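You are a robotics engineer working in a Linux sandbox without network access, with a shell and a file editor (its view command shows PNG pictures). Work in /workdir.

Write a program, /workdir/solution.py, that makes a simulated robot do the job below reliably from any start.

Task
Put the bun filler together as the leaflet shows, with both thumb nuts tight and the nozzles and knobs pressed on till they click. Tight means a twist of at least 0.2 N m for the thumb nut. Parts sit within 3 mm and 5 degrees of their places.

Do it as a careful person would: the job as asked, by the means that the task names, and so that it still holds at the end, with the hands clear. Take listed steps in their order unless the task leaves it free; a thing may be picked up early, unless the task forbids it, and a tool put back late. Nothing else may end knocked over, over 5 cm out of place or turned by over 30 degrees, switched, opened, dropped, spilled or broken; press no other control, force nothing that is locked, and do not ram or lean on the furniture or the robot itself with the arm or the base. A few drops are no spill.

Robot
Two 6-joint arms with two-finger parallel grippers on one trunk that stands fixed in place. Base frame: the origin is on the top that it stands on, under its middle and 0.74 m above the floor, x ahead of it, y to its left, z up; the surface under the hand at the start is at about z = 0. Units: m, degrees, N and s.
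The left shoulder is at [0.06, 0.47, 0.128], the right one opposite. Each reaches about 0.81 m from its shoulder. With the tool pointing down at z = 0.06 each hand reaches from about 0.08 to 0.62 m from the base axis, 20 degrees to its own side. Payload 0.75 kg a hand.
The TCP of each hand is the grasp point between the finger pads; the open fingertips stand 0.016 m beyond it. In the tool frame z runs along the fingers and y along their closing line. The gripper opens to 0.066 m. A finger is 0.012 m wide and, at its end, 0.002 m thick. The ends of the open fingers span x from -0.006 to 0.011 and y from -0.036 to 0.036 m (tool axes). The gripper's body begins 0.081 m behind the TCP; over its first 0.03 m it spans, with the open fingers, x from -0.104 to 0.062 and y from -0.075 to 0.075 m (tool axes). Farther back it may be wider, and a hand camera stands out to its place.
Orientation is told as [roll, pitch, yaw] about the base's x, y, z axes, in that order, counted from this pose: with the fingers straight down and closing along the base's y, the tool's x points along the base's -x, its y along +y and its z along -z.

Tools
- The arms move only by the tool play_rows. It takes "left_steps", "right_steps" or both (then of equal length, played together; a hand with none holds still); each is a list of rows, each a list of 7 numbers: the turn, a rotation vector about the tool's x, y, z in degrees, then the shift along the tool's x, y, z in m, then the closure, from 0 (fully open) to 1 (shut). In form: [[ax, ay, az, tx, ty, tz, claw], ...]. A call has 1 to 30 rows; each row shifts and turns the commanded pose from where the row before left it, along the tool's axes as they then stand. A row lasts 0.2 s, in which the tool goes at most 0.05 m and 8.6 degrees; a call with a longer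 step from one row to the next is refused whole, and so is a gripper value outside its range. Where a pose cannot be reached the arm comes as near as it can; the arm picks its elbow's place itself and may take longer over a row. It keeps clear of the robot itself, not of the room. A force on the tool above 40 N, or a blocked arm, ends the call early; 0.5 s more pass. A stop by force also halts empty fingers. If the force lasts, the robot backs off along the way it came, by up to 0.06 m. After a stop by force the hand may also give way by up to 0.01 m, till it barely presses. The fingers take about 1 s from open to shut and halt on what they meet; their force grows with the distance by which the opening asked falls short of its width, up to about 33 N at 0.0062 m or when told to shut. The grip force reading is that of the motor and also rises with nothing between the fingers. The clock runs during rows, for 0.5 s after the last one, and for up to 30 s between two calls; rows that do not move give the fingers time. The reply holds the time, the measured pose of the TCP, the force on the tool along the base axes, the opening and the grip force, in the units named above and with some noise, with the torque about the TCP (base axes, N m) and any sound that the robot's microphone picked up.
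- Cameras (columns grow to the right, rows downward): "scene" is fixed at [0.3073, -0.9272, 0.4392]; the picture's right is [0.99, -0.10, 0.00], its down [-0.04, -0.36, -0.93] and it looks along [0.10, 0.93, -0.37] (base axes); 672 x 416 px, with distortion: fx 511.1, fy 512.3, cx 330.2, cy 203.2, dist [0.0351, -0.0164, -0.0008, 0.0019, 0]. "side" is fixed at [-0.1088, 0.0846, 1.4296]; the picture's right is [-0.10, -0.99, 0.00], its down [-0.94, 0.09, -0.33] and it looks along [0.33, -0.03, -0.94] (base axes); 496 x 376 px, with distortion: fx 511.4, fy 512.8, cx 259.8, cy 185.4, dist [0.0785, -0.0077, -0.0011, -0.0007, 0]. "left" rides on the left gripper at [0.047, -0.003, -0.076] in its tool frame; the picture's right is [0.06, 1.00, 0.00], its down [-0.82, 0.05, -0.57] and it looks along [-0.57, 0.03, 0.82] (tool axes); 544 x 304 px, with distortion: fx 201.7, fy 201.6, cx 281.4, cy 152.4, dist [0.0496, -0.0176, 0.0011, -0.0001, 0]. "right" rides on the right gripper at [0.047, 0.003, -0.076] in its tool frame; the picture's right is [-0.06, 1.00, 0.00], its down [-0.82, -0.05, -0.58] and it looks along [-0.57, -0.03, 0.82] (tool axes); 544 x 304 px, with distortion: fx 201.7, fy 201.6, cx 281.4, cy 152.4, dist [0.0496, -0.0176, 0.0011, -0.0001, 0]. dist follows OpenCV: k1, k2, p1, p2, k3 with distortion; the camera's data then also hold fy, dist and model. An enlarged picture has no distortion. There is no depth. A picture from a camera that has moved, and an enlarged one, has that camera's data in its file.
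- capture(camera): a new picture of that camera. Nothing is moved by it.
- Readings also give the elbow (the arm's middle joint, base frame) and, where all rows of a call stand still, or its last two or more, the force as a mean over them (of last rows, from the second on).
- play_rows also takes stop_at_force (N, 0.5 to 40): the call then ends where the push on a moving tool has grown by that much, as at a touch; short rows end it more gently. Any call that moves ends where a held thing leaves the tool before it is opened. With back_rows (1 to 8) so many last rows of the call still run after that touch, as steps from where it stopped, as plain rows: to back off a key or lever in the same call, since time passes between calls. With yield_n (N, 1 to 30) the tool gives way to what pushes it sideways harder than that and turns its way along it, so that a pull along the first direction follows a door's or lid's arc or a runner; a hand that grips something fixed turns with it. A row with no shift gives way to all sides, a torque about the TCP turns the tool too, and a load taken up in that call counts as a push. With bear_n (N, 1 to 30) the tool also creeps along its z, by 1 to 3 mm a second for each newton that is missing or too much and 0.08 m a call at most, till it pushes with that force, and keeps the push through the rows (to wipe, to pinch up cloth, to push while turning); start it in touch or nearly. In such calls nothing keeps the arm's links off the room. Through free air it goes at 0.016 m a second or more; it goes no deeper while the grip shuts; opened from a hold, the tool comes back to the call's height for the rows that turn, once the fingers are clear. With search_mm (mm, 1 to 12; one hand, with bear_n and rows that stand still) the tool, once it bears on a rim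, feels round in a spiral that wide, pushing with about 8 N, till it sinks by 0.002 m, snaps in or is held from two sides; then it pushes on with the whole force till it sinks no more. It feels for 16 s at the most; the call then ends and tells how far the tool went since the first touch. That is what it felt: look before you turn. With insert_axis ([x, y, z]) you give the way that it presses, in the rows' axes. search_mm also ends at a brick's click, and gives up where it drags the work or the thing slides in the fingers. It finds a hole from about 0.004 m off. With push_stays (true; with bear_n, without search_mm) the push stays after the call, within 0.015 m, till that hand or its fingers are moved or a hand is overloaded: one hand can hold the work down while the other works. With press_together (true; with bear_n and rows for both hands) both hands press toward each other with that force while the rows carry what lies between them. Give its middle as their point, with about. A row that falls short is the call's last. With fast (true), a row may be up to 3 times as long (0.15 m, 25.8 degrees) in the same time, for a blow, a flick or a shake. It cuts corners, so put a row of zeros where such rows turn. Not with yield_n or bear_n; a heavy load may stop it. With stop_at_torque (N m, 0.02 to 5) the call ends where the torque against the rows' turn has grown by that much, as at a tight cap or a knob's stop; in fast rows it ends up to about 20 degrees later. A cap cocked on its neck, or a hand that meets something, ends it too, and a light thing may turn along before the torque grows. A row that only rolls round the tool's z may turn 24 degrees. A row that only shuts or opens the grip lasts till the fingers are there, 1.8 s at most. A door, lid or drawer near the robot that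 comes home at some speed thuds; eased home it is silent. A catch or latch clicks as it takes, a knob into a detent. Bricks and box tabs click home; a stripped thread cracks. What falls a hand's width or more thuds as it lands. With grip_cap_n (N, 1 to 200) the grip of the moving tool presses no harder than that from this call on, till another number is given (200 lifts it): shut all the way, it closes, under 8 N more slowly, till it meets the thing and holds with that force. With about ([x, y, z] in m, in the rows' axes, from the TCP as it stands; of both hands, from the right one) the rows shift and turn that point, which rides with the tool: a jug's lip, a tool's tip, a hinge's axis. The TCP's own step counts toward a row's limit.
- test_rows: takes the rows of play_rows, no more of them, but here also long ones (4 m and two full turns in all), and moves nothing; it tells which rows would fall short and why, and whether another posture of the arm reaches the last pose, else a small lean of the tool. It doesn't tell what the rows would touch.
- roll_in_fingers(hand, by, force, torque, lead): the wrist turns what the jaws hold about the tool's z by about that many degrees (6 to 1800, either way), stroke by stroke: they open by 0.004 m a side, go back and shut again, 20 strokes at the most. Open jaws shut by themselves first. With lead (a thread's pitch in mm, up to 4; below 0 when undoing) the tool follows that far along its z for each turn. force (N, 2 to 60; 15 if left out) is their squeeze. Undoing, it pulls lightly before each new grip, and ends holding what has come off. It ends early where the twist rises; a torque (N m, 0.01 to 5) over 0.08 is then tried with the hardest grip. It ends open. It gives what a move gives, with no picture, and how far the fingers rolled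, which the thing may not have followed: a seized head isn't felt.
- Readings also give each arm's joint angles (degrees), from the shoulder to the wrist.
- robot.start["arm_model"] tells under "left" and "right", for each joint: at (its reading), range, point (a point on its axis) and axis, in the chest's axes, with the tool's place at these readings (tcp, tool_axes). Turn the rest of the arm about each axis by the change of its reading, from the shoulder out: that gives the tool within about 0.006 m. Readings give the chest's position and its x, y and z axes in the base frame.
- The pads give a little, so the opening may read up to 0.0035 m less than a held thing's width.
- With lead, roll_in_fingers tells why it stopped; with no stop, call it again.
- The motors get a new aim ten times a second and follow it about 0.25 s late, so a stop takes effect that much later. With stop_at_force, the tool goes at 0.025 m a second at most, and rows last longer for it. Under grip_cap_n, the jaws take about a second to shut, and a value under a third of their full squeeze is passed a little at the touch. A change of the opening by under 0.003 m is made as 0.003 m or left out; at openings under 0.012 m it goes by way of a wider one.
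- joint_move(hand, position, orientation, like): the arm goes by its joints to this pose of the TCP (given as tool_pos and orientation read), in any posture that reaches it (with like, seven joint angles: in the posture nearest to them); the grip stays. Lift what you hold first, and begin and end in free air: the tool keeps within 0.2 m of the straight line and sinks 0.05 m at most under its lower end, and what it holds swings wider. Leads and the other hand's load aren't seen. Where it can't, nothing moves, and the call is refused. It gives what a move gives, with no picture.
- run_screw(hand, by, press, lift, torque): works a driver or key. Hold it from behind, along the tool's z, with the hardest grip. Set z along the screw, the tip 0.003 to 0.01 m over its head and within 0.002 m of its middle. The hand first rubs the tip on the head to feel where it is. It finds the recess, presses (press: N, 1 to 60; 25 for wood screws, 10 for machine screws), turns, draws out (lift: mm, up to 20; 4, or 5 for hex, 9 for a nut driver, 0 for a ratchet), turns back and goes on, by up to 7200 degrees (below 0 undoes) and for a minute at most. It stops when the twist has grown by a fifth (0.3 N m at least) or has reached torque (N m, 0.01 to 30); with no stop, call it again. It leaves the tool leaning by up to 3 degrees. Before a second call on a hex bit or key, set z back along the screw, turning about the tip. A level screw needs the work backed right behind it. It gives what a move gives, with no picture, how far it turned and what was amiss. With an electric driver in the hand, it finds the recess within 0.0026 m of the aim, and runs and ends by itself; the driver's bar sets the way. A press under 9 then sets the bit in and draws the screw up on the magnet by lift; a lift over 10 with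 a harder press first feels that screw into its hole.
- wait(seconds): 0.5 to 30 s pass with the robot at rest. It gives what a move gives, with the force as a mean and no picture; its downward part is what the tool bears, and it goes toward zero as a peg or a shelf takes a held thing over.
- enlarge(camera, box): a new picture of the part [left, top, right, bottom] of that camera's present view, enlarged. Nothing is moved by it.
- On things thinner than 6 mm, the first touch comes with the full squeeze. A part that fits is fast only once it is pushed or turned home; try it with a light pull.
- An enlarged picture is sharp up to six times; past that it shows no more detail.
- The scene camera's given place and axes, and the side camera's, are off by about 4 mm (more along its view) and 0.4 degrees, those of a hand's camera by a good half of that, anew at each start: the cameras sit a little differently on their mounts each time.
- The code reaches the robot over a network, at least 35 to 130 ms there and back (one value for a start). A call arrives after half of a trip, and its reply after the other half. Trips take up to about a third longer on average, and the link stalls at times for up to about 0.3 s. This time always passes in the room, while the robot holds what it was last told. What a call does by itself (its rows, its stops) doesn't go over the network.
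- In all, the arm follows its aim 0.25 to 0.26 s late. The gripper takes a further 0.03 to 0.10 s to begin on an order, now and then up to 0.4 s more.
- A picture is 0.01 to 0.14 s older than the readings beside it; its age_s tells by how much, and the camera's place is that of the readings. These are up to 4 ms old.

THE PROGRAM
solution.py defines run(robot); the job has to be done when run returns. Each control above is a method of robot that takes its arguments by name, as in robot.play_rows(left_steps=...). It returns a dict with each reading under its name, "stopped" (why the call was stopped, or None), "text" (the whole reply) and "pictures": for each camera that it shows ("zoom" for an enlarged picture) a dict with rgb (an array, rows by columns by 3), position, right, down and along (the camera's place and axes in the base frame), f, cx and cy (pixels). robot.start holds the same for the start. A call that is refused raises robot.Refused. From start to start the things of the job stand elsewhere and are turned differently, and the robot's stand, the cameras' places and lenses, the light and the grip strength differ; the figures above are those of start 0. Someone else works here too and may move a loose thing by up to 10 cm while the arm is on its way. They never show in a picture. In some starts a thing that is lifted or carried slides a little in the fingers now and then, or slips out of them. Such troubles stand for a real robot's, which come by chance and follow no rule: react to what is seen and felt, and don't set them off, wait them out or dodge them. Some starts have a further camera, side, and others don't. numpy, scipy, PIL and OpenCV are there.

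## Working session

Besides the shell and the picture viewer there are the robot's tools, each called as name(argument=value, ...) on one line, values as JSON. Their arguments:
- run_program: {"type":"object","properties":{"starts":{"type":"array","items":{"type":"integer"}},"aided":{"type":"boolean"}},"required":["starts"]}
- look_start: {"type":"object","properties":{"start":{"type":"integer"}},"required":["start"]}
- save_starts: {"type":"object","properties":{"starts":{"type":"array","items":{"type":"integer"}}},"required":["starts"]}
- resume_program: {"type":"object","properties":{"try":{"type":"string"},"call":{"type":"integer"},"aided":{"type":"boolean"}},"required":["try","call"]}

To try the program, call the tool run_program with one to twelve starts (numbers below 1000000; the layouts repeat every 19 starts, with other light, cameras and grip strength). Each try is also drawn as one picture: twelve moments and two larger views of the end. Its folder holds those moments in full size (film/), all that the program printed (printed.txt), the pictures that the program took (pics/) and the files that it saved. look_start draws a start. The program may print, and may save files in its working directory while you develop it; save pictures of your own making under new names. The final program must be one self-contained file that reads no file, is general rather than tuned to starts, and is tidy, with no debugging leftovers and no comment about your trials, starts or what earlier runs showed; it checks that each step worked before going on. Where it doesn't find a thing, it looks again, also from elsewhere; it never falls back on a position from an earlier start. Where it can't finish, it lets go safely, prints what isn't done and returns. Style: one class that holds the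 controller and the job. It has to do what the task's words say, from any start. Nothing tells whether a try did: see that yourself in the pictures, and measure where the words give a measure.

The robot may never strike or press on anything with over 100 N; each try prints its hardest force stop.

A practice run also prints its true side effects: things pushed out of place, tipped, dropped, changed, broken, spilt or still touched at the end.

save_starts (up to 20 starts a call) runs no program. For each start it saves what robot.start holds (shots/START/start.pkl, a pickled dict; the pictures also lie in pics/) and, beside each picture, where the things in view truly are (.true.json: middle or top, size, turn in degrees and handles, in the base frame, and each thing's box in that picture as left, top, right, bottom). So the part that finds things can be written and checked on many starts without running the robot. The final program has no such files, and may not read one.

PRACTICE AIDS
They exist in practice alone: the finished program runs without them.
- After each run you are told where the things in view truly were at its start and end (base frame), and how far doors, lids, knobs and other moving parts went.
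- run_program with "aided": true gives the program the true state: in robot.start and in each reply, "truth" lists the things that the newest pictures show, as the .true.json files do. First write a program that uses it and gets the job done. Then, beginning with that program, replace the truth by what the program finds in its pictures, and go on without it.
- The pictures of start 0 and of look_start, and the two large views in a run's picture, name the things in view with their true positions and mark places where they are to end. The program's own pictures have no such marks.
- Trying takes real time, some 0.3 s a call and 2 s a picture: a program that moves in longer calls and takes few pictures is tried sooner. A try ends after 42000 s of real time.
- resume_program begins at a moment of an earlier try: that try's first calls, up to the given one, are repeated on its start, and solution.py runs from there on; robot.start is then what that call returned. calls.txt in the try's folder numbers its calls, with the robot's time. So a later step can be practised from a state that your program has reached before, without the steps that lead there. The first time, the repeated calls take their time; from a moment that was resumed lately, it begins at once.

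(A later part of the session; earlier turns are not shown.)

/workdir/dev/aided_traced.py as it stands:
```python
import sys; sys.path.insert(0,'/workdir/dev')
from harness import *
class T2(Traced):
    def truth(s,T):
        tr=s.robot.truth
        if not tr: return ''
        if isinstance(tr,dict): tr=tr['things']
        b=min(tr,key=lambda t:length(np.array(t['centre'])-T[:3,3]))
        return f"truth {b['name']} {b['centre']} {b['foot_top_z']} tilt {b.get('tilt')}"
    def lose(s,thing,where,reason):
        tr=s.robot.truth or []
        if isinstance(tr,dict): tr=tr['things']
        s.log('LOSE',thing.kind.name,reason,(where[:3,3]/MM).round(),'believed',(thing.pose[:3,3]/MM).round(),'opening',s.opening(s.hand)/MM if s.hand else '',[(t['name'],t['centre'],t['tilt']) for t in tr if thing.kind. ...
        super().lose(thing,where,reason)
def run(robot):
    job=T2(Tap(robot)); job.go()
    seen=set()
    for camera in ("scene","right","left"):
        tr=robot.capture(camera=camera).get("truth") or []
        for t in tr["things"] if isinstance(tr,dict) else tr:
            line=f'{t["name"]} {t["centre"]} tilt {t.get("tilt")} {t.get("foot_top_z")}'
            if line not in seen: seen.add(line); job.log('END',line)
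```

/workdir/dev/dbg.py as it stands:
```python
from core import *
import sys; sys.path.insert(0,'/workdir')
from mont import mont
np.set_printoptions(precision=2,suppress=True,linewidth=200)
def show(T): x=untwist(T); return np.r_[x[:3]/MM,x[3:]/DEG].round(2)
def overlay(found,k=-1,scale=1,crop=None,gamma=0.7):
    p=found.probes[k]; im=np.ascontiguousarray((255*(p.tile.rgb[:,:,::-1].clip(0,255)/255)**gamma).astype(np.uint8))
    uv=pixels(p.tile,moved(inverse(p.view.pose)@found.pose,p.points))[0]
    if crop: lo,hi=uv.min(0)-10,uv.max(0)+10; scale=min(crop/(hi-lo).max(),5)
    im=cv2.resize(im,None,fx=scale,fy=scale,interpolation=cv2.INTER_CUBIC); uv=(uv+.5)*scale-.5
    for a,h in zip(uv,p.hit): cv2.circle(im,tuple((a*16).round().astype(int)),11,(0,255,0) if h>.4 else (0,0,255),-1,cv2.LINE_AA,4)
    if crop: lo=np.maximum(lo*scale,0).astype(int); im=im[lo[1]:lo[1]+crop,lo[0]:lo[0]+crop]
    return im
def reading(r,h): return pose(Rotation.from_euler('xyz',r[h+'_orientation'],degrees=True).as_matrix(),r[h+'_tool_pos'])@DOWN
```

View /tmp/last075.png

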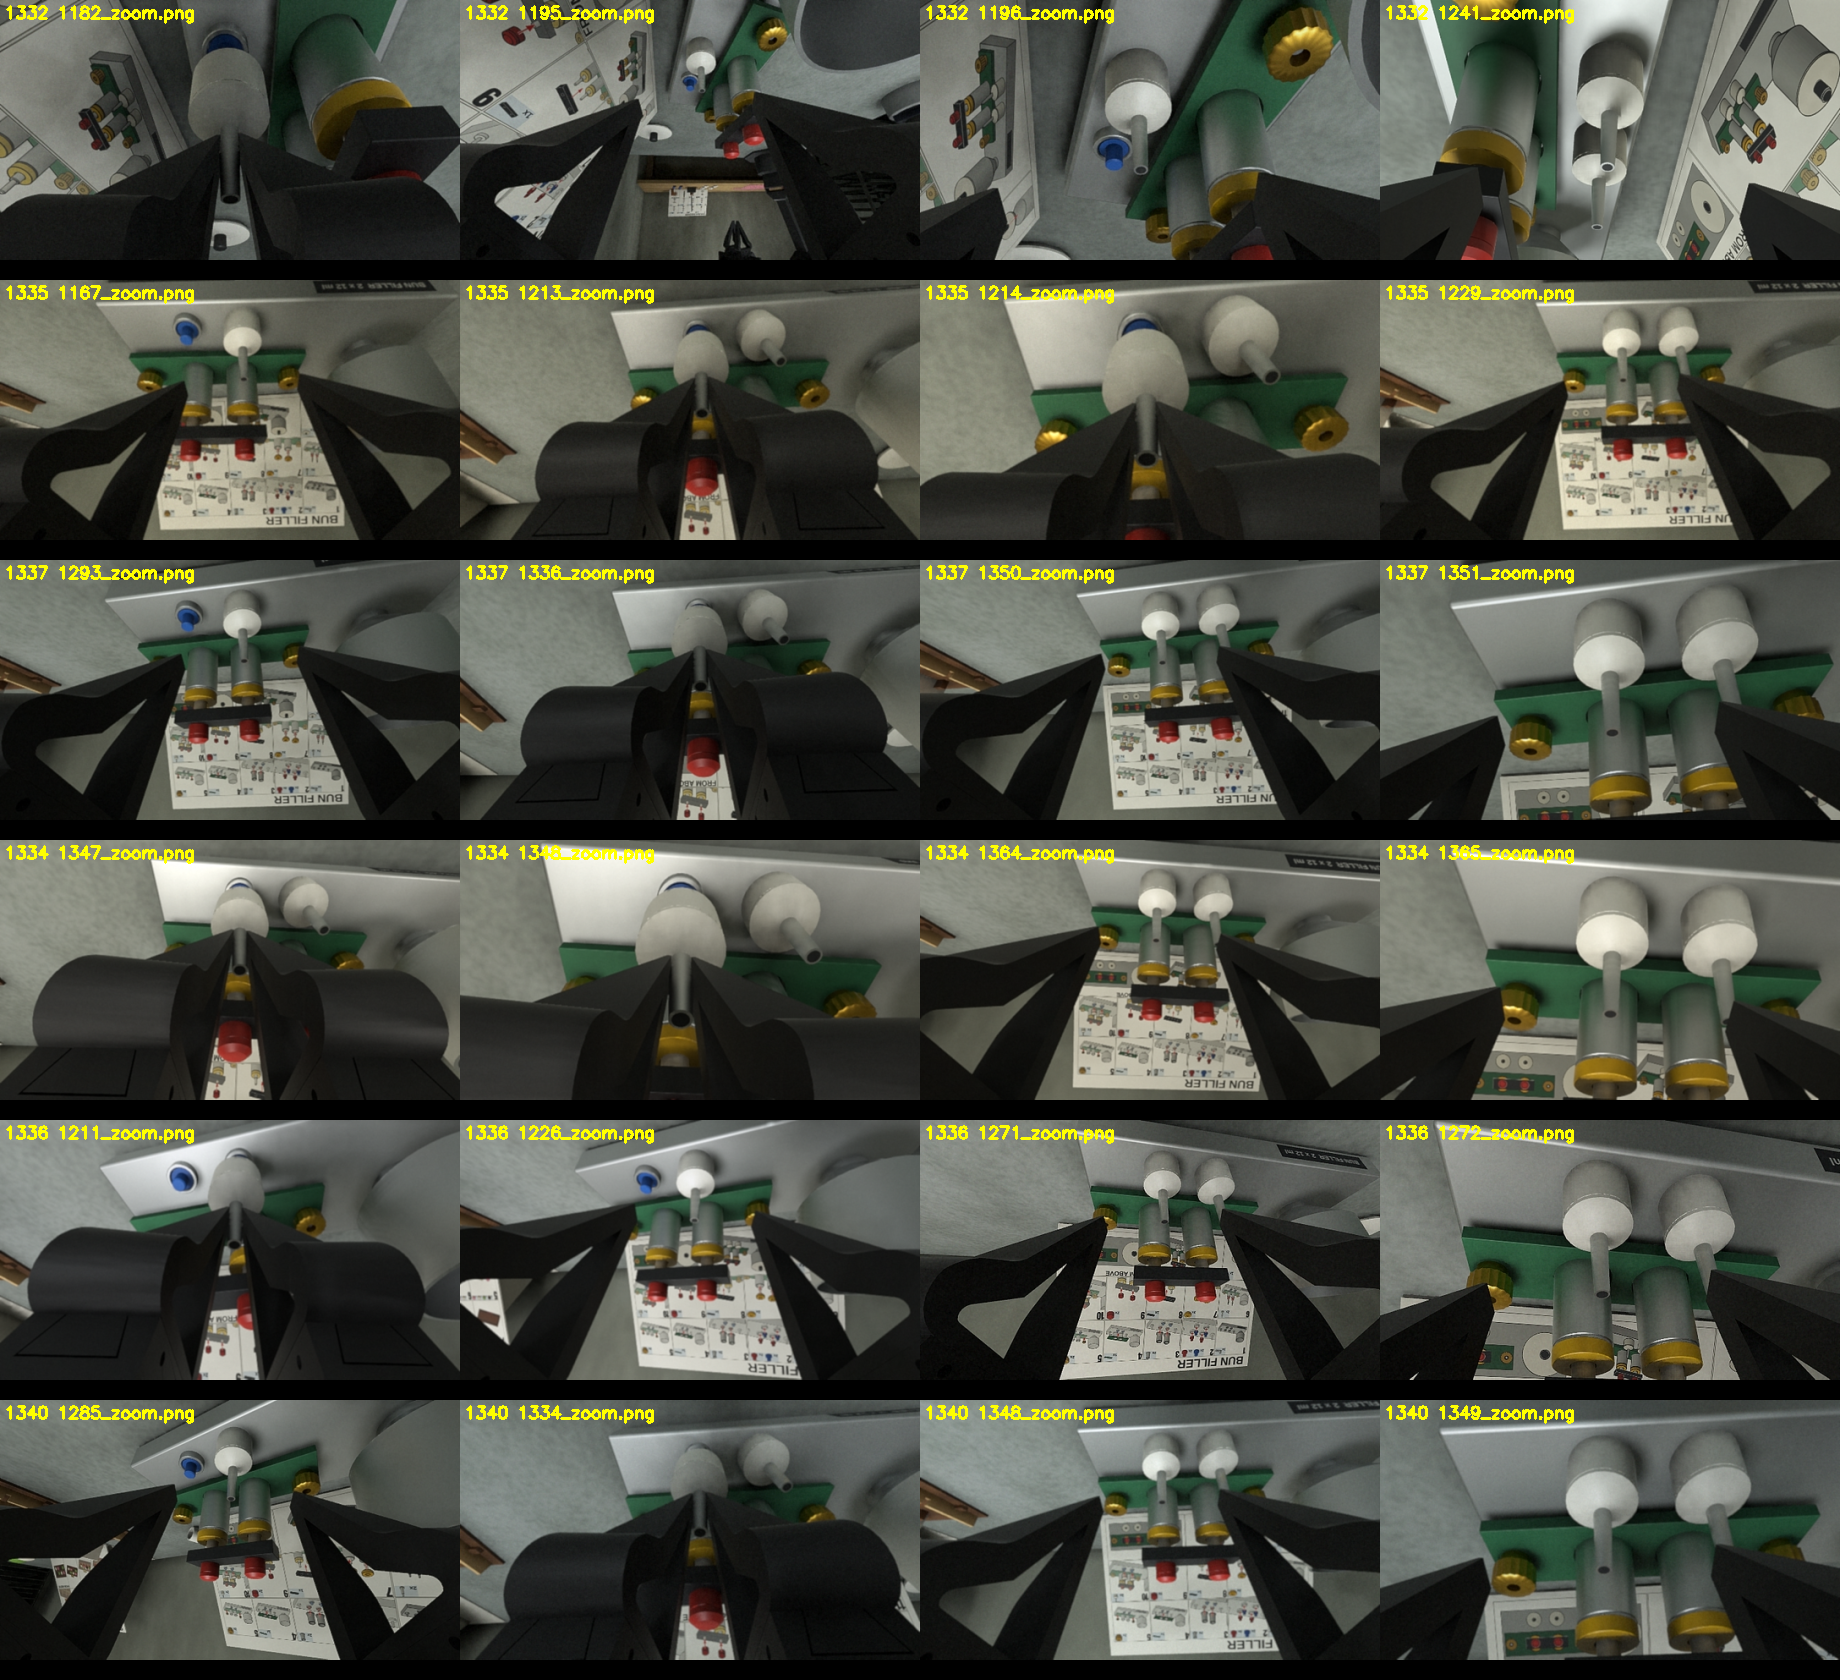

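```bash
cd /workdir && cat src/d_motion.py && cat src/g_planning.py
```

```text
# ---------------------------------------------------------------- the controller and the job

class BunFillerAssembler:

    def __init__(self, robot):
        self.robot = robot
        self.reply = robot.start
        self.arms = {}
        for hand in HANDS:
            self.arms[hand] = Record(command=self.likely_command(hand), claw=0.0,
                                     mount=inverse(self.read_pose(hand)) @ camera_pose(robot.start["pictures"][hand]),
                                     offset=np.zeros(6), direction=np.zeros(6), droop=np.zeros(6),
                                     drift=np.zeros(2), held=None, hold=None, move=None)
        self.base = self.leaflet = self.area = self.last_seen = self.hand = None
        self.things, self.mishaps = [], []
        self.oriented, self.clicked, self.jolted, self.seat_empty = False, False, False, True
        self.random = np.random.default_rng(0)

    # ------------------------------------------------------------ readings

    def read_pose(self, hand):
        axes = Rotation.from_euler("xyz", self.reply[hand + "_orientation"], degrees=True).as_matrix()
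        return pose(axes, self.reply[hand + "_tool_pos"]) @ DOWN

    def likely_command(self, hand):
        """The commanded pose that leaves the hanging arm where it is."""
        q = joints_for(hand, self.read_pose(hand))
        return tool_at(hand, q - 0.7 * joint_lag(hand, q, 0))

    def joints(self, hand):
        return joints_for(hand, self.read_pose(hand)) + self.arms[hand].offset

    def tool(self, hand):
        return tool_at(hand, self.joints(hand))

    def opening(self, hand):
        return self.reply[hand + "_gripper_width"]

    def wrist_torque(self, hand):
        return self.tool(hand)[:3, Z] @ self.reply[hand + "_torque"]

    def held_pose(self, hand):
        return self.tool(hand) @ self.arms[hand].hold

    def tip(self, hand):
        """The point of the tool that leads: the foot of what it holds, else the grip."""
        arm = self.arms[hand]
        return (arm.hold if arm.held else GRIP)[:3, 3]

    def miss(self, hand, target):
        """How far the tip is from where that tool pose has it."""
        return (self.tool(hand) - target)[:3] @ np.r_[self.tip(hand), 1]

    # ------------------------------------------------------------ moving

    def play(self, hand, commands, rest=1):
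        """Sends the tool through these commanded poses.  True if it went all the way."""
        arm, rows = self.arms[hand], []
        for target in commands:
            step = untwist(inverse(arm.command) @ target)
            most = (23 if length(step[:5]) < 1e-6 else 8.4) * DEG
            for pieces in range(int(max(length(step[:3]) / 0.048, length(step[3:]) / most)) + 1, 0, -1):
                step = untwist(inverse(arm.command) @ target) / pieces
                turn, way = (step[3:] / DEG).round(2), step[:3].round(4)
                rows.append([*turn, *way, arm.claw])
                arm.command = arm.command @ twist(np.r_[way, turn * DEG])
        rows = np.array(rows + [[0] * 6 + [arm.claw]] * rest, float).tolist()
        for first in range(0, len(rows), 30):
            self.reply = self.robot.play_rows(**{hand + "_steps": rows[first:first + 30]})
            for sound in re.findall("snap|click|pop", str(self.reply.get("heard"))):
                self.clicked, self.jolted = sound != "pop", self.jolted or sound == "pop"
            if self.reply["stopped"] or "out of reach" in self.reply["text"]:
                arm.command = self.read_pose(hand) if self.reply["stopped"] else self.likely_command(hand)
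                arm.direction, arm.drift = np.zeros(6), np.zeros(2)
                self.jolted |= "force on the tool" in (self.reply["stopped"] or "")
                if arm.held:
                    self.check_hold(hand)
                return False
        return True

    def follow(self, hand, postures, push=0, rest=1):
        """Goes through true joint angles, leading each joint by what friction holds back.

        With a push (N), the joints are also led by what they give when the tool bears down so hard,
        and the tool is led outward, as it would else slide toward the shoulder when the part yields.
        """
        arm, before, commands = self.arms[hand], self.joints(hand), []
        for q in postures:
            arm.direction = np.clip(arm.direction + (q - before) / (0.1 * DEG), -1, 1)
            give = joint_give(hand, q, self.tip(hand))
            if push:
                arm.direction = np.where(np.abs(give) > 0.03 * DEG, np.sign(give), arm.direction)
            command = q - arm.offset - arm.droop - joint_lag(hand, q, arm.direction) + push * give
            command = tool_at(hand, np.clip(command, JOINT_LOW - 3 * DEG, JOINT_HIGH + 3 * DEG))
            outward = 0.2 * MM * push * unit((command[:3, 3] - SHOULDER[hand])[:2])
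            commands.append(shift(*outward - arm.drift, 0) @ command)
            before = q
        return self.play(hand, commands, rest)

    def drive(self, hand, path, speed=1.0, free=True):
        """Follows a path of joint angles smoothly; in free air it learns from where it ends."""
        arm = self.arms[hand]
        path = np.vstack([self.joints(hand), path])
        tools = tool_at(hand, path)
        steps = untwist(inverse(tools[:-1]) @ tools[1:])
        cost = np.maximum(length(steps[:, :3]) / 0.04, length(steps[:, 3:]) / (7.5 * DEG)) / speed
        clock = np.r_[0, np.cumsum(cost + 1e-9)]
        count = int(clock[-1] + 1.2 * min(np.sqrt(clock[-1]), 2) + 0.8) or 1
        pace = np.minimum(np.minimum(np.arange(count) + 1, (count - np.arange(count)) * 0.6), 2)
        times = np.cumsum(pace) / pace.sum() * clock[-1]
        arm.drift = arm.drift * np.exp(-length(steps[:, :3]).sum() / 0.3)
        arrived = self.follow(hand, np.transpose([np.interp(times, clock, joint) for joint in path.T]))
        if free and self.reply["stopped"]:
            self.back_off(hand, tools[0])
            raise RuntimeError(f"the {hand} arm has met something on its way")
        if free and arrived:
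            self.learn(hand, tools[-1])
        return arrived

    def back_off(self, hand, origin):
        """Moves a stopped tool a little, to where it has most room, and rather toward where it came from."""
        tools = spin(Z, np.arange(8) * np.pi / 4) @ shift(0.015, 0, 0)
        tools = pose(place=tools[:, :3, 3]) @ self.tool(hand)
        q = joints_for(hand, tools)
        merit = self.clearance(hand, q, self.carried_points(hand)) - 0.2 * length((tools - origin)[:, :3, 3])
        self.glide(hand, tools[np.argmax(merit - (joint_room(q) < 0))], 0.2, free=False)

    def learn(self, hand, target):
        """Corrects the arm's aim by how it has missed that pose."""
        arm, miss = self.arms[hand], self.miss(hand, target).clip(-6 * MM, 6 * MM)
        lever = max(length((target[:3, 3] - SHOULDER[hand])[:2]), 0.35)
        turn = untwist(self.tool(hand) @ inverse(target))[3:].clip(-2 * DEG, 2 * DEG) * (0.15, 0.15, 0.4)
        arm.drift = np.clip(arm.drift + 0.6 * miss[:2], -10 * MM, 10 * MM)
        arm.droop[1] = np.clip(arm.droop[1] - 0.6 * miss[Z] / lever, -1.2 * DEG, 1.2 * DEG)
        arm.command = pose(Rotation.from_rotvec(turn).as_matrix() @ arm.command[:3, :3], arm.command[:3, 3])

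    @staticmethod
    def line(hand, start, end):
        """Joint angles along the straight way between two tool poses."""
        step = untwist(inverse(start) @ end)
        count = int(max(length(step[:3]) / 0.008, length(step[3:]) / (4 * DEG))) + 1
        return joints_for(hand, start @ twist(np.outer(np.arange(1, count + 1) / count, step)))

    def glide(self, hand, target, speed=0.4, free=True):
        self.drive(hand, self.line(hand, self.tool(hand), target), speed, free)

    def settle(self, hand, target, within, tries=5):
        """Glides to a pose and trims it until the tip is within so many mm, across and up."""
        for attempt in range(tries):
            self.glide(hand, target)
            miss = self.miss(hand, target) / MM
            if length(miss[:2]) < within[0] and abs(miss[Z]) < within[1]:
                return True
            if attempt and length(miss) > 10:
                raise RuntimeError(f"the {hand} hand does not get to its place")
        return False

    def roll(self, hand, angle):
        """Turns the last joint alone, so that the others, held by friction, keep their place."""
        if not self.play(hand, [self.arms[hand].command @ spin(Z, angle)], 0):
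            raise RuntimeError(f"the {hand} hand cannot turn freely")

    def set_opening(self, hand, opening, rest=1):
        self.arms[hand].claw = float(np.clip(1 - opening / FULL_OPENING, 0, 1))
        return self.play(hand, [], rest)

    # ------------------------------------------------------------ keeping clear

    def pose_of(self, thing):
        return self.base @ thing.pose if thing.state == "seated" else thing.pose

    def bodies(self, without=()):
        """Everything known to stand on the table, as (shapes, pose)."""
        found = [(thing.kind.shapes, self.pose_of(thing)) for thing in self.things
                 if thing.state != "held" and not any(thing is other for other in without)]
        found += [(STANDS, np.eye(4))]
        found += [(BASE, self.base)] if self.base is not None else []
        return found + ([(LEAFLET_ROOM, self.leaflet)] if self.leaflet is not None else [])

    def gaps(self, cloud, without=(), far=0.04):
        """How far each point is from all that stands on the table, up to far."""
        gap = np.full(cloud.shape[:-1], far)
        flat = cloud.reshape(-1, 3)
        low, high = flat.min(0, initial=np.inf) - far, flat.max(0, initial=-np.inf) + far
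        for shapes, T in self.bodies(without):
            for shape in shapes:
                corners = moved(T, shape.box)
                if (corners.min(0) < high).all() and (corners.max(0) > low).all():
                    near = ((cloud > corners.min(0) - far) & (cloud < corners.max(0) + far)).all(-1)
                    gap[near] = np.minimum(gap[near], shape.distance(moved(inverse(T), cloud[near])))
        return gap

    def outside(self, points):
        """How far points lie outside the area where the job's things were found; other things may stand there."""
        if self.area is None:
            return np.zeros(points.shape[:-1])
        return (points[..., :2] @ self.area.equations[:, :2].T + self.area.equations[:, 2]).max(-1)

    def clearance(self, hand, q, points, without=()):
        """For each posture, the least gap between the room and the forearm or the tool's points.

        Points far behind the grip get a wider berth, as the tool's lean is only roughly known.
        """
        elbow, wrist, tool = arm_frames(hand, q)
        share = np.linspace(0, 0.6, 5)[:, None]
        forearm = wrist[:, None, :3, 3] * (1 - share) + elbow[:, None, :3, 3] * share
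        cloud, berth = moved(tool, points), np.clip(-0.045 * points[:, Z], 0, 4 * MM)
        return np.min([(self.gaps(cloud, without, 0.044) - berth).min(1), cloud[:, points[:, Z] < -0.04, Z].min(1),
                       np.maximum(ELBOW_ROOM - self.outside(cloud), cloud[..., Z] - CLUTTER_HEIGHT).min(1),
                       self.gaps(forearm, without, 0.08).min(1) - 0.04], 0)

    def misgiving(self, hand, q):
        """For each posture, a cost for being like one in which the present task has gone wrong."""
        return sum((5 * np.exp(-(joint_travel(q - other) / 0.07) ** 2) for side, other in self.mishaps if side == hand),
                   np.zeros(q.shape[:-1]))

    def carried_points(self, hand):
        arm = self.arms[hand]
        points = hand_points(self.opening(hand))
        return np.vstack([points, moved(arm.hold, arm.held.kind.skin[::3])]) if arm.held else points

    def raised(self, hand, T, height):
        """Postures that take the tool straight up to height, drawn in where the arm is too short."""
        up = shift(0, 0, np.linspace(0, max(height - T[Z, 3], 0), 8)[1:]) @ T
        wrist = up[:, :3, 3] - up[:, :3, Z] * HAND_LENGTH - SHOULDER[hand]
        reach = max(length(T[:3, 3] - T[:3, Z] * HAND_LENGTH - SHOULDER[hand]), 0.58)
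        excess = length(wrist[:, :2]) - np.sqrt(np.maximum(reach ** 2 - wrist[:, Z] ** 2, 0))
        up[:, :2, 3] -= unit(wrist[:, :2]) * np.maximum(excess, 0)[:, None]
        return np.clip(joints_for(hand, up), JOINT_LOW - 4 * DEG, JOINT_HIGH + 4 * DEG)

    def above(self, hand, T, height):
        return tool_at(hand, self.raised(hand, T, T[Z, 3] + height)[-1])

    def travel(self, hand, goal):
        """Takes the tool to a pose, with the other arm out of the way."""
        self.hand, other = hand, HANDS[hand == "left"]
        if length(self.tool(other)[:2, 3] - self.home(other)[:2, 3]) > 0.05:
            self.move_clear(other, self.home(other))
        self.move_clear(hand, goal)

    def move_clear(self, hand, goal):
        for _ in range(3):
            if self.drive(hand, self.clear_way(hand, goal), 0.8 if self.arms[hand].held else 1.0):
                return
        self.mishaps.append((hand, joints_for(hand, goal)))
        raise RuntimeError(f"the {hand} arm falls short of its goal")

    def clear_way(self, hand, goal):
        """Postures along the shortest of several ways to a pose that is clear."""
        start, points = self.tool(hand), self.carried_points(hand)
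        first, last = self.joints(hand), joints_for(hand, goal)
        ways = [[first, last]]
        for via in ([], [joints_for(hand, self.home(hand))]):
            for height in (0.14, 0.2, 0.26, 0.32)[2 * len(via):]:
                ways.append([first, *self.raised(hand, start, height), *via,
                             *self.raised(hand, goal, height)[::-1], last])
        best = None
        for way in map(np.array, ways):
            run = np.r_[0, np.cumsum(joint_travel(np.diff(way, axis=0)) + 1e-9)]
            at = np.linspace(0, run[-1], int(run[-1] / 0.012) + 2)
            path = np.transpose([np.interp(at, run, joint) for joint in way.T])
            gap = self.clearance(hand, path, points)
            low = moved(tool_at(hand, path), points)[..., Z].min(1)
            short = 0
            for have, want in ((gap, 0.025), (low, 0.04)):
                need = np.minimum(0.6 * have[0] + 0.12 * at, 0.6 * have[-1] + 0.12 * at[::-1]).clip(max=want)
                short = max(short, (need - have)[1:].max())
            if best is None or short < best[0] - MM:
                best = short, path
            if short <= 0:
                break
        return best[1][1:]

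    @staticmethod
    def home(hand):
        side = np.sign(SHOULDER[hand][Y])
        return shift(0.29, 0.38 * side, 0.27) @ spin(Z, -20 * DEG * side) @ DOWN

    # ------------------------------------------------------------ choosing grasps
    #
    # A site is a pose of the part, with the heights that it is lifted through there.  A hold is a
    # hand and the angle between that hand and the part's axis; it stays the same during a move.

    @staticmethod
    def site(kind, place, heights=(0, 0.025), care=1.0, askew=False, landing=False):
        turns = spin(Z, np.arange(0, 360, 15 if kind.turned else 180) * DEG)
        skews = np.arange(len(SKEWS) if askew else 1)
        holds = kind.landings if landing and place[Z, Z] > 0.99 else kind.holds
        foot = moved(place, kind.skin)[:, Z].min()
        rise = max(foot + FINGER_ROOM - (place @ lift(kind.grip))[Z, 3], 0) * (place[Z, Z] < 0.9)
        tools = (lift(rise) @ place @ turns @ kind.skews[skews, None]).reshape(-1, 1, 4, 4) @ holds
        tilt, slant = np.arctan2(-tools[..., Z, X], -tools[..., Z, Z]) / DEG, np.abs(tools[..., Z, Y])
        usable = (tilt == tilt.clip(*TILTS)) & (slant < (0.3 if askew else 0.1))
        awkward = np.maximum(2 * np.abs(SKEWS[skews]).repeat(len(turns))[:, None], 15 * slant * askew)
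        unsteady = landing and not np.isclose(place[Z, Z], (1, kind.stances[0, Z, Z])).any()
        leaning = length((holds - kind.holds)[:, :3, Z]) > 0.01
        awkward = (awkward + 6 * leaning + 4 * unsteady + 3 * kind.snags)[usable]
        ways = lift(np.array(heights))
        costs = np.full((2, *usable.shape), np.inf)
        for cost, hand in zip(costs, HANDS):
            q = joints_for(hand, ways[:, None] @ tools[usable])
            strain = care * (stretch(q).max(0) + (np.where(tilt[usable] < 0, 1.5, 1) * (tilt[usable] - 3) / 22) ** 2)
            strain += np.maximum(8 - joint_room(q).min(0) / DEG, 0) ** 2 / 25 + (np.abs(q[..., 5]).max(0) / 2.4) ** 4
            strain += crowding(hand, tools[usable])
            cost[usable] = np.where(joint_room(q).min(0) > 1 * DEG, 1 + strain + awkward, np.inf)
        return Record(place=place, tools=tools, ways=ways, costs=costs, checked={}, table=foot if foot < 0.01 else 0)

    def best_grasp(self, thing, site, hold):
        """The cost and the tool pose of the best way to have that hold at that site."""
        side, lean = divmod(hold, len(HOLD_ANGLES))
        costs, hand = site.costs[side, :, lean], HANDS[side]
        points = hand_points(min(thing.kind.width + 0.012, FULL_OPENING))
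        best = np.inf, None
        for turn in np.argsort(costs):
            if costs[turn] >= best[0]:
                break
            tools = site.ways @ site.tools[turn, lean]
            q = np.vstack([joints_for(hand, tools), self.raised(hand, tools[-2], tools[-1, Z, 3] + 0.07)[1::2]])
            gap = self.clearance(hand, q, points, [thing]).min()
            if gap > -3 * MM and moved(tools[0], points)[:, Z].min() > site.table + 0.8 * MM:
                cost = costs[turn] + (max(0.014 - gap, 0) / 0.007) ** 2 + (max(0.004 - gap, 0) / 0.0012) ** 2
                cost += self.misgiving(hand, q).max()
                best = min(best, (cost, site.tools[turn, lean]), key=lambda option: option[0])
        return best

    def easiest_move(self, thing, site, leans=None):
        """The best way to get the fingers round a part at a site, with any of these leans."""
        count, least = len(HOLD_ANGLES), site.costs.min(1).ravel()
        best = Record(cost=np.inf)
        for hold in np.argsort(least):
            if least[hold] < best.cost and (leans is None or hold % count in leans):
                cost, take = self.best_grasp(thing, site, hold)
                if cost < best.cost:
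                    best = Record(thing=thing, cost=cost, hand=HANDS[hold // count], hold=hold, take=take)
        return best

    def rolling_grasp(self, nut, seat):
        """The hand and the tool pose in which a mere roll of the wrist turns a nut best, and its swing each way."""
        tilts = grid((-18, -18), (19, 19), 3) * DEG
        tools = seat @ lift(nut.kind.grip) @ twist(np.c_[0 * tilts, tilts]) @ DOWN @ lift(-GRIP[Z, 3])
        options = []
        for hand in HANDS:
            q, above = joints_for(hand, lift(np.array([[0], [0.04]])) @ tools) * (1, 1, 1, 1, 1, 0)
            strain = 2 * stretch(q) + (length(tilts) / (11 * DEG)) ** 2
            options += [(strain[i], hand, q[i]) for i in np.flatnonzero(joint_room([q, above]).min(0) > 1 * DEG)]
        rolls, points, best = np.arange(-160, 161, 4) * DEG, hand_points(NUT_OPENING), (np.inf, None, None, None)
        for strain, hand, q in sorted(options, key=lambda option: option[0]):
            if strain + 1 > best[0]:
                break
            postures = q + np.outer(rolls, np.eye(6)[5])
            level, gap = np.abs(tool_at(hand, postures)[:, Z, Y]) < np.sin(8 * DEG), np.zeros(len(rolls))
            gap[level] = self.clearance(hand, postures[level], points, [nut])
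            room = distance_transform_edt(np.r_[False, gap > 2 * MM, False])[1:-1].clip(max=16) - 1
            middle = np.argmax(room - 0.1 * np.abs(rolls))
            swing = 4 * DEG * room[middle]
            if room[middle] > 1:
                narrow = max(1 - gap[np.abs(rolls - rolls[middle]) <= swing].min() / 0.007, 0)
                cost = strain + 15 / room[middle] + narrow + self.misgiving(hand, postures[middle])
                best = min(best, (cost, hand, tool_at(hand, postures[middle]), swing), key=lambda option: option[0])
        if best[1] is None:
            raise RuntimeError("there is no room to turn the thumb nut")
        return best[1:]

    def free_places(self, thing, stance, count=14):
        """Poses, well spread over the table, where the thing could be put down with room around it."""
        kind = thing.kind
        turns = np.arange(0, 360 if kind.turned else 180, 30) if stance[Z, Z] ** 2 < 0.9 or not kind.turned else [0]
        spots = grid((0.13, -0.4), (0.5, 0.41), 0.025)
        spots = spots[self.outside(spots) < -0.01]
        places = pose(place=spots)[:, None] @ spin(Z, np.array(turns) * DEG) @ stance
        outline = kind.skin[::len(kind.skin) // 40]
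        room = self.gaps(moved(places, outline), [thing], 0.06).min(-1)
        merit = np.minimum(room.max(1), 0.05) - 0.1 * length(spots - (0.26, 0, 0))
        found = []
        for _ in range(count):
            best = merit.argmax()
            found += list(places[best, room[best] > max(0.016, min(room[best].max() - 0.01, 0.035))])
            merit[length(spots - spots[best]) < 0.07] = -np.inf
        return found

    def seat_site(self, step):
        heights = np.linspace(0, step.over + 0.022, 4)
        return self.site(step.kind, self.base @ step.seat, heights, 2 if step.finish == "click" else 1.5)

    def resting_site(self, thing, askew=False):
        return self.site(thing.kind, thing.pose, (0, 0.025, 0.05), askew=askew)

    def plan(self, thing, step):
        """The first move on the cheapest way to the seat, straight or by way of the table."""
        kind = thing.kind
        sites = [self.resting_site(thing), self.seat_site(step)]
        best = self.cheapest_way(thing, sites)
        if best is None or best.cost > 6.5:
            sites[0] = self.resting_site(thing, askew=True)
            nearness = kind.stances[:, Z, Z] - thing.pose[Z, Z]
            sites += [self.site(kind, place, landing=True) for stance in kind.stances[nearness > -0.1]
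                      for place in self.free_places(thing, stance)]
            best = self.cheapest_way(thing, sites)
        return best

    def cheapest_way(self, thing, sites):
        count = len(sites)
        costs = np.array([site.costs.min(1).ravel() for site in sites])
        while True:
            for number, site in enumerate(sites):
                for hold, (cost, _) in site.checked.items():
                    costs[number, hold] = cost
            graph = np.zeros((count + costs.shape[1],) * 2)
            graph[:count, count:] = np.where(np.isfinite(costs), costs, 0)
            total, after = dijkstra(graph, directed=False, indices=1, return_predecessors=True)
            if not np.isfinite(total[0]):
                return None
            way = [0]
            while way[-1] != 1:
                way.append(after[way[-1]])
            links = [(sites[min(pair)], max(pair) - count) for pair in zip(way, way[1:])]
            if all(hold in site.checked for site, hold in links):
                (source, hold), (target, _) = links[:2]
                return Record(thing=thing, cost=total[0], hand=HANDS[hold // len(HOLD_ANGLES)], hold=hold,
                              take=source.checked[hold][1], put=target.checked[hold][1], direct=target is sites[1])
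            for site, hold in links:
                if hold not in site.checked:
                    site.checked[hold] = self.best_grasp(thing, site, hold)
```

View /workdir/runs/075_start1337/film.png

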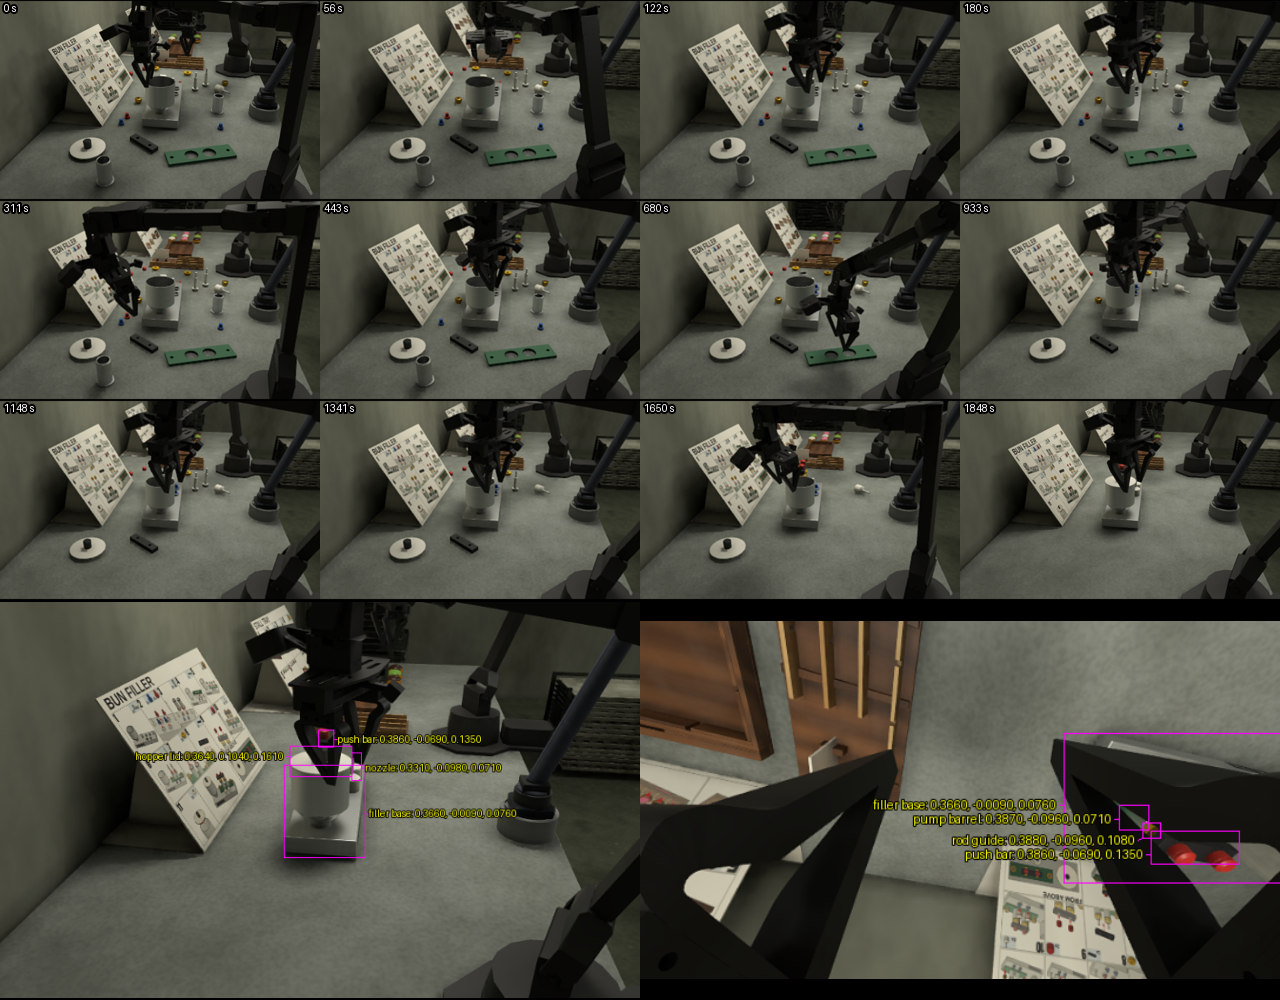

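```bash
cd /workdir && diff <(head -1901 dev/aided_traced.py) dev/core.py | head; tail -n +1895 dev/aided_traced.py | head -220; ls dev
```

```text
1,14c1,1899
< import sys; sys.path.insert(0,'/workdir/dev')
< from harness import *
< class T2(Traced):
<     def truth(s,T):
<         tr=s.robot.truth
<         if not tr: return ''
<         if isinstance(tr,dict): tr=tr['things']
<         b=min(tr,key=lambda t:length(np.array(t['centre'])-T[:3,3]))
<         return f"truth {b['name']} {b['centre']} {b['foot_top_z']} tilt {b.get('tilt')}"
__pycache__
aided_traced.py
base_fit.pkl
base_fit2.pkl
base_p.pkl
body.pkl
bundle.py
bundle2.py
core.py
dbg.py
dropper.py
ed.py
exp1.py
exp2.py
exp3.py
exp4.py
exp5.py
final_068.py
final_075.py
harness.py
kin.py
leaflets.pkl
obs.pkl
obs2.pkl
plot.py
probe_body.py
rd.py
shapes0.py
shapes1.py
simple.py
t1.py
t10.py
t11.py
t12.py
t13.py
t14.py
t15.py
t16.py
t17.py
t18.py
t19.py
t2.py
t20.py
t21.py
t22.py
t23.py
t24.py
t25.py
t26.py
t27.py
t28.py
t3.py
t30.py
t31.py
t32.py
t33.py
t34.py
t35.py
t36.py
t37.py
t38.py
t39.py
t4.py
t40.py
t41.py
t42.py
t43.py
t44.py
t45.py
t46.py
t47.py
t48.py
t49.py
t5.py
t50.py
t51.py
t52.py
t53.py
t54.py
t55.py
t56.py
t57.py
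t58.py
t59.py
t6.py
t60.py
t61.py
t62.py
t63.py
t64.py
t65.py
t66.py
t67.py
t68.py
t69.py
t7.py
t70.py
t71.py
t72.py
t73.py
t74.py
t8.py
t9.py
traced_solution.py
truth_stub.py
vis.py
x1.py
x2.py
x80.py
x81.py
```

```bash
cd /workdir && cat dev/aided_traced.py dev/harness.py; cp dev/aided_traced.py solution.py
```

```text
import sys; sys.path.insert(0,'/workdir/dev')
from harness import *
class T2(Traced):
    def truth(s,T):
        tr=s.robot.truth
        if not tr: return ''
        if isinstance(tr,dict): tr=tr['things']
        b=min(tr,key=lambda t:length(np.array(t['centre'])-T[:3,3]))
        return f"truth {b['name']} {b['centre']} {b['foot_top_z']} tilt {b.get('tilt')}"
    def lose(s,thing,where,reason):
        tr=s.robot.truth or []
        if isinstance(tr,dict): tr=tr['things']
        s.log('LOSE',thing.kind.name,reason,(where[:3,3]/MM).round(),'believed',(thing.pose[:3,3]/MM).round(),'opening',s.opening(s.hand)/MM if s.hand else '',[(t['name'],t['centre'],t['tilt']) for t in tr if thing.kind.name in t['name']])
        super().lose(thing,where,reason)
def run(robot):
    job=T2(Tap(robot)); job.go()
    seen=set()
    for camera in ("scene","right","left"):
        tr=robot.capture(camera=camera).get("truth") or []
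        for t in tr["things"] if isinstance(tr,dict) else tr:
            line=f'{t["name"]} {t["centre"]} tilt {t.get("tilt")} {t.get("foot_top_z")}'
            if line not in seen: seen.add(line); job.log('END',line)
"""Practice harness: logging, overlays, checkpoints."""
import sys,os,pickle,time,copy,traceback
import core
from dbg import *
class Tap:
    def __init__(s,robot): s._r=robot; s.n=0; s.start=robot.start; s.Refused=robot.Refused; s.t=robot.start.get('time_s',0); s.f=open('log.txt','a',buffering=1); s.texts=open('texts.txt','a',buffering=1); s.truth=robot.start.get('truth')
    def __getattr__(s,k):
        fn=getattr(s._r,k)
        def call(**a):
            r=fn(**a); s.n+=1; s.t=r.get('time_s',s.t); s.truth=r.get('truth') or s.truth
            if k!='enlarge':
                s.texts.write(f'--- {s.n} {k} {({x:(y if not x.endswith("steps") else len(y)) for x,y in a.items()})}\n{r["text"]}\n')
                if r['stopped']: s.log('STOP',r['stopped'][:110])
                x=[l for l in r['text'].split('\n') if l and not l.startswith(('left','right','chest','time','stop'))]
                if x: s.log('TEXT',x,[k for k in r if 'sound' in k or 'heard' in k])
            return r
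        return call
    def log(s,*a): s.f.write(f'[{s.n} {s.t:.0f}s] '+' '.join(f'{x:.2f}' if isinstance(x,float) else str(x) for x in a)+'\n')
class P(pickle.Pickler):
    def persistent_id(s,o):
        if isinstance(o,Record) and getattr(o,'name',None) in KINDS and KINDS[o.name] is o: return o.name
class U(pickle.Unpickler):
    def persistent_load(s,n): return KINDS[n]
def dump(o,f): P(open(f,'wb')).dump(o)
def load(f): return U(open(f,'rb')).load()
def checkpoint(job,name):
    st={k:v for k,v in vars(job).items() if k not in(('robot',) if name=='search' else ('robot','views')) and not callable(v)}
    dump(dict(st=st,n=job.robot.n,pics=job.robot.start['pictures'],t=job.robot.t),f'ck_{name}.pkl'); job.robot.log('checkpoint',name)
def restore(cls,tap,path,back=0):
    d=load(path); job=cls.__new__(cls); vars(job).update(oriented=True,seat_empty=True,jolted=False,mishaps=[]); vars(job).update(d['st']); [vars(t).setdefault("hand",job.hand) for t in job.things]; job.robot=tap; job.reply=d['st'].get('reply',tap.start); tap.start=dict(tap.start,pictures=d['pics']); tap.n=d['n']-back; return job
def snap(job,name,im):
    os.makedirs('dbg',exist_ok=True); cv2.imwrite(f'dbg/{job.robot.n:04d}_{name}.jpg',im,[cv2.IMWRITE_JPEG_QUALITY,88])
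def slim(view):
    return Record(camera=view.camera,pose=view.pose,fingers=[T for _,T in view.bodies],pics=[t.pic for t in view.tiles])
def fat(v):
    return Record(camera=v.camera,pose=v.pose,bodies=[([FINGER],T) for T in v.fingers],tiles=[_tile_of(dict(p,rgb=cv2.imread(p['rgb'])[:,:,::-1]) if isinstance(p['rgb'],str) else p) for p in v.pics])
_tile=core.tile_of
def _tile_of(p,w=None):
    w=p['white'] if w is None else w; t=_tile(p,w); t.pic=dict(p,white=w); return t
core.tile_of=_tile_of
import functools,inspect
class Traced(BunFillerAssembler):
    """Logs what the job does."""
    snaps=True
    def log(s,*a): s.robot.log(*a)
    def trace(s):
        s.__dict__.setdefault('moves',[]); s.__dict__.setdefault('views',[]); f0=core.__dict__.setdefault('_fit0',core.fit); s0=core.__dict__.setdefault('_seek0',core.seek); depth=[0]
        def note(f,guess,tag,view,shapes,a,k):
            fr=sys._getframe(2); who=fr.f_code.co_name
            if who=='examine': who=fr.f_back.f_code.co_name
            if who not in SNAP: return
            s.log('    ',who,tag,f'q{f.quality:.2f} e{f.extent:.0f}',show(inverse(guess)@f.pose).round(1))
            if s.snaps and f.probes: snap(s,who+'_'+tag,overlay(f))
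        def fit(view,shapes,guess,*a,**k):
            f=f0(view,shapes,guess,*a,**k)
            if not depth[0]: note(f,guess,'fit',view,shapes,a,k)
            return f
        def seek(view,shapes,guess,*a,**k):
            depth[0]+=1
            try: f=s0(view,shapes,guess,*a,**k)
            finally: depth[0]-=1
            note(f,guess,'seek',view,shapes,a,k); return f
        core.fit,core.seek=fit,seek
        def pr(*a):
            s.log('PRINT',*a); print(*a)
        core.print=pr
    def drive(s,hand,path,speed=1.0,free=True,**o):
        a=s.arms[hand]; r=dict(h=hand,q0=s.joints(hand),goal=np.array(path[-1]),d0=a.direction.copy(),drift=a.drift.copy(),droop=a.droop[1],free=free,t0=s.robot.t,tip=s.tip(hand),held=a.held.kind.name if a.held else None,off=a.offset.copy())
        ok=super().drive(hand,path,speed,free,**o)
        r.update(q=s.joints(hand),d=a.direction.copy(),cmd=a.command.copy(),t=s.robot.t,ok=ok); s.moves.append(r); return ok
    def where(s,hand,seat): return (show(inverse(seat)@s.held_pose(hand))[:3].round(1) if s.arms[hand].held else None),'F',s.reply[hand+'_force']
    def settle(s,hand,target,*a,**k):
        n=s.robot.n; ok=super().settle(hand,target,*a,**k); s.log('   settle',ok,s.robot.n-n,((s.tool(hand)-target)[:3]@np.r_[s.tip(hand),1]/MM).round(1)); return ok
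    def sink(s,hand,seat,*a,**k):
        s._seat=seat; ok=super().sink(hand,seat,*a,**k); s.log('  SINK',ok,*s.where(hand,seat)); return ok
    def stir(s,hand,*a,**k):
        s.log('   stir from',*s.where(hand,s._seat)); return super().stir(hand,*a,**k)
    def press(s,hand,target,force,*a):
        s._pt=target; s._pl=[]
        try: super().press(hand,target,force,*a)
        finally: s._pt=None
        s.log('  BEAR' if a else '  PRESS',force,s.clicked,' '.join(s._pl))
    def follow(s,hand,postures,push=0,**o):
        ok=super().follow(hand,postures,push,**o)
        if getattr(s,'_pt',None) is not None: s._pl.append('%.0f:%.1f,%.1f,%.1f/%.0f'%(push,*(s.miss(hand,s._pt)/MM),s.reply[hand+'_force'][2]))
        return ok
    def insert(s,hand,step):
        if step.finish!='set': checkpoint(s,'pre%d'%[x is step for x in STEPS].index(True))
        return super().insert(hand,step)
    def plan(s,thing,step):
        t=time.process_time(); m=super().plan(thing,step); tl=lambda T:int(round(np.arctan2(-T[2,0],-T[2,2])/DEG))
        s.log('PLAN',thing.kind.name,(thing.pose[:3,3]/MM).round(),None if m is None else f'{m.hand} {tl(m.take)}/{tl(m.put)} cost {m.cost:.1f} h{HOLD_ANGLES[m.hold%72]} to {"seat" if m.direct else ((m.put@s.planned_hold(m))[:3,3]/MM).round()}',f'{time.process_time()-t:.0f}s'); return m
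    def measure_hold(s,hand,view=None):
        super().measure_hold(hand,view); a=s.arms[hand]
        s.log('   hold',(a.hold@lift(a.held.kind.grip))[:3,3].round(4)/MM,'axis',(np.arcsin(a.hold[:2,2])/DEG).round(1),'w',s.opening(hand)/MM)
    def spot(s,view):
        s.views.append(dict(view=slim(view),known=list(s.things),close=[],base=s.base,leaflet=s.leaflet)); t=time.process_time(); n=len(s.things); super().spot(view)
        s.log('SPOT',view.camera,(view.pose[:3,3]/MM).round(),f'{time.process_time()-t:.0f}s',len(s.views[-1]['close']),'looks',[x.kind.name for x in s.things[n:]])
        snap(s,'wide',view.tiles[0].pic['rgb'][:,:,::-1])
    def identify(s,camera,rivals):
        s._ex=[]; rivals=list(rivals); n=len(s.things); ex=s.examine
        def examine(view,kind,T,*a):
            f=ex(view,kind,T,*a); s._ex.append((view,kind,T,f)); return f
        s.examine=examine
        try: super().identify(camera,rivals)
        finally: del s.examine
        ok=len(s.things)>n
        s.views[-1]['close'].append(dict(view=slim(s._ex[0][0]),rivals=rivals,ok=ok,res=[(k.name,T,f.quality,f.extent,f.pose) for v,k,T,f in s._ex]))
        v,k,T,f=max(s._ex,key=lambda e:e[3].quality); s._ex=None
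        if f.probes:
            im=overlay(f); cv2.putText(im,f'{ok} {k.name} {T[2,2]:.1f} q{f.quality:.2f} s{max(g.score for g in rivals):.2f}',(5,25),0,.8,(0,255,255),2); snap(s,'id',im)
    def placement(s,hand,thing,step):
        e=super().placement(hand,thing,step); s.log('PLACED',thing.kind.name,show(e).round(1),'clicked',s.clicked,s.truth(s.base@step.seat@lift(thing.kind.height/2))); return e
    def truth(s,T):
        try:
            tr=s.robot.truth
            if not tr: return ''
            if isinstance(tr,dict): tr=tr['things']
            b=min(tr,key=lambda t:length(np.array(t['centre'])-T[:3,3]))
            return f"truth {b['name']} {((np.array(b['centre'])-T[:3,3])/MM).round()} tilt {b.get('tilt')}" if length(np.array(b['centre'])-T[:3,3])<.03 else ''
        except Exception as e: return repr(e)+str(s.robot.truth)[:200]
    def rolling_grasp(s,*a):
        t=time.process_time(); h,T,st=r=super().rolling_grasp(*a); s._home=T
        s.log('STROKES',h+'%.0f'%(2*st/DEG),'tilt%.0f,%.0f/e%.0f'%(T[2,0]/DEG,T[2,1]/DEG,joints_for(h,T)[2]/DEG),'%.0fs'%(time.process_time()-t)); return r
    def wrist_torque(s,hand):
        t=super().wrist_torque(hand); q=s.joints(hand)[5]
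        if s.opening(hand)<.031: s._w=t,q,(((s.tool(hand)-s._home)@lift(.012))[:3,3]/MM).round(1)
        else:
            s._k+=1
            if s._k%6==1 or t-s._w[0]>.1: s.log('   turn',s._k,s._w[2],'twist',float(t-s._w[0]),'windup',float((q-s._w[1])/DEG))
        return t
    def tighten(s,*a):
        s._k=0; ok=super().tighten(*a); s.log('SCREWED',ok,s._k); return ok
    def pick_up(s,m):
        s.log('PICK',m.thing.kind.name,m.hand,(m.thing.pose[:3,3]/MM).round(),'cost',float(m.cost),'slant',float(m.take[2,1]/DEG),'lean',float(np.arctan2(-m.take[2,0],-m.take[2,2])/DEG)); super().pick_up(m)
    def set_aside(s,h):
        super().set_aside(h); s.log('ASIDE',(s.arms[h].move.put[:3,3]/MM).round())
    def search(s,*a,**k):
        super().search(*a,**k); s.log('MISSING',[k.name for k in s.missing()])
    def review(s):
        s.log('PRINT review'); super().review(); s.log('PRINT reviewed')
    def carry_out(s,step):
        i=[x is step for x in STEPS].index(True); s.log('STEP',i,step.kind.name); s._seat=s.base@step.seat; super().carry_out(step); checkpoint(s,i)
    def go(s,first=None,last=len(STEPS)):
        s.trace()
        try:
            if first is None:
                if not s.persist(s.get_bearings): return
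                s.log('base',show(s.base),'leaflet',None if s.leaflet is None else show(s.leaflet)); checkpoint(s,'bearings')
            if first in (None,'search'):
                if not s.persist(s.search): return
                for t in s.things: s.log('  thing',t.kind.name,(middle_of(t.kind,t.pose)/MM).round(),t.pose[:3,2].round(2),s.truth(t.pose@lift(t.kind.height/2)))
                s.log('leaflet',show(s.leaflet)); checkpoint(s,'search'); first='room'
            if first=='room':
                s.persist(s.make_room); checkpoint(s,'room'); first=0
            nxt=lambda:[any(x is y for y in s.open_steps()) for x in STEPS]+[True]
            for _ in range(38):
                i=nxt().index(True)
                if i>=last and not s.jolted: s.log('DONE',last); break
                if not s.persist(s.advance): s.log('FAILED',i); print('FAILED',i); break
            s.persist(s.park)
        except Exception: s.log(traceback.format_exc()); print(traceback.format_exc())
        checkpoint(s,'end')
def again(robot,run,name,first,last=len(STEPS),cls=Traced):
    import glob
    restore(cls,Tap(robot),glob.glob(f'/workdir/runs/{run}*/ck_{name}.pkl')[0]).go(first,last)
SNAP=('locate','measure_hold','measure_seat','measure_filler','placement')
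```

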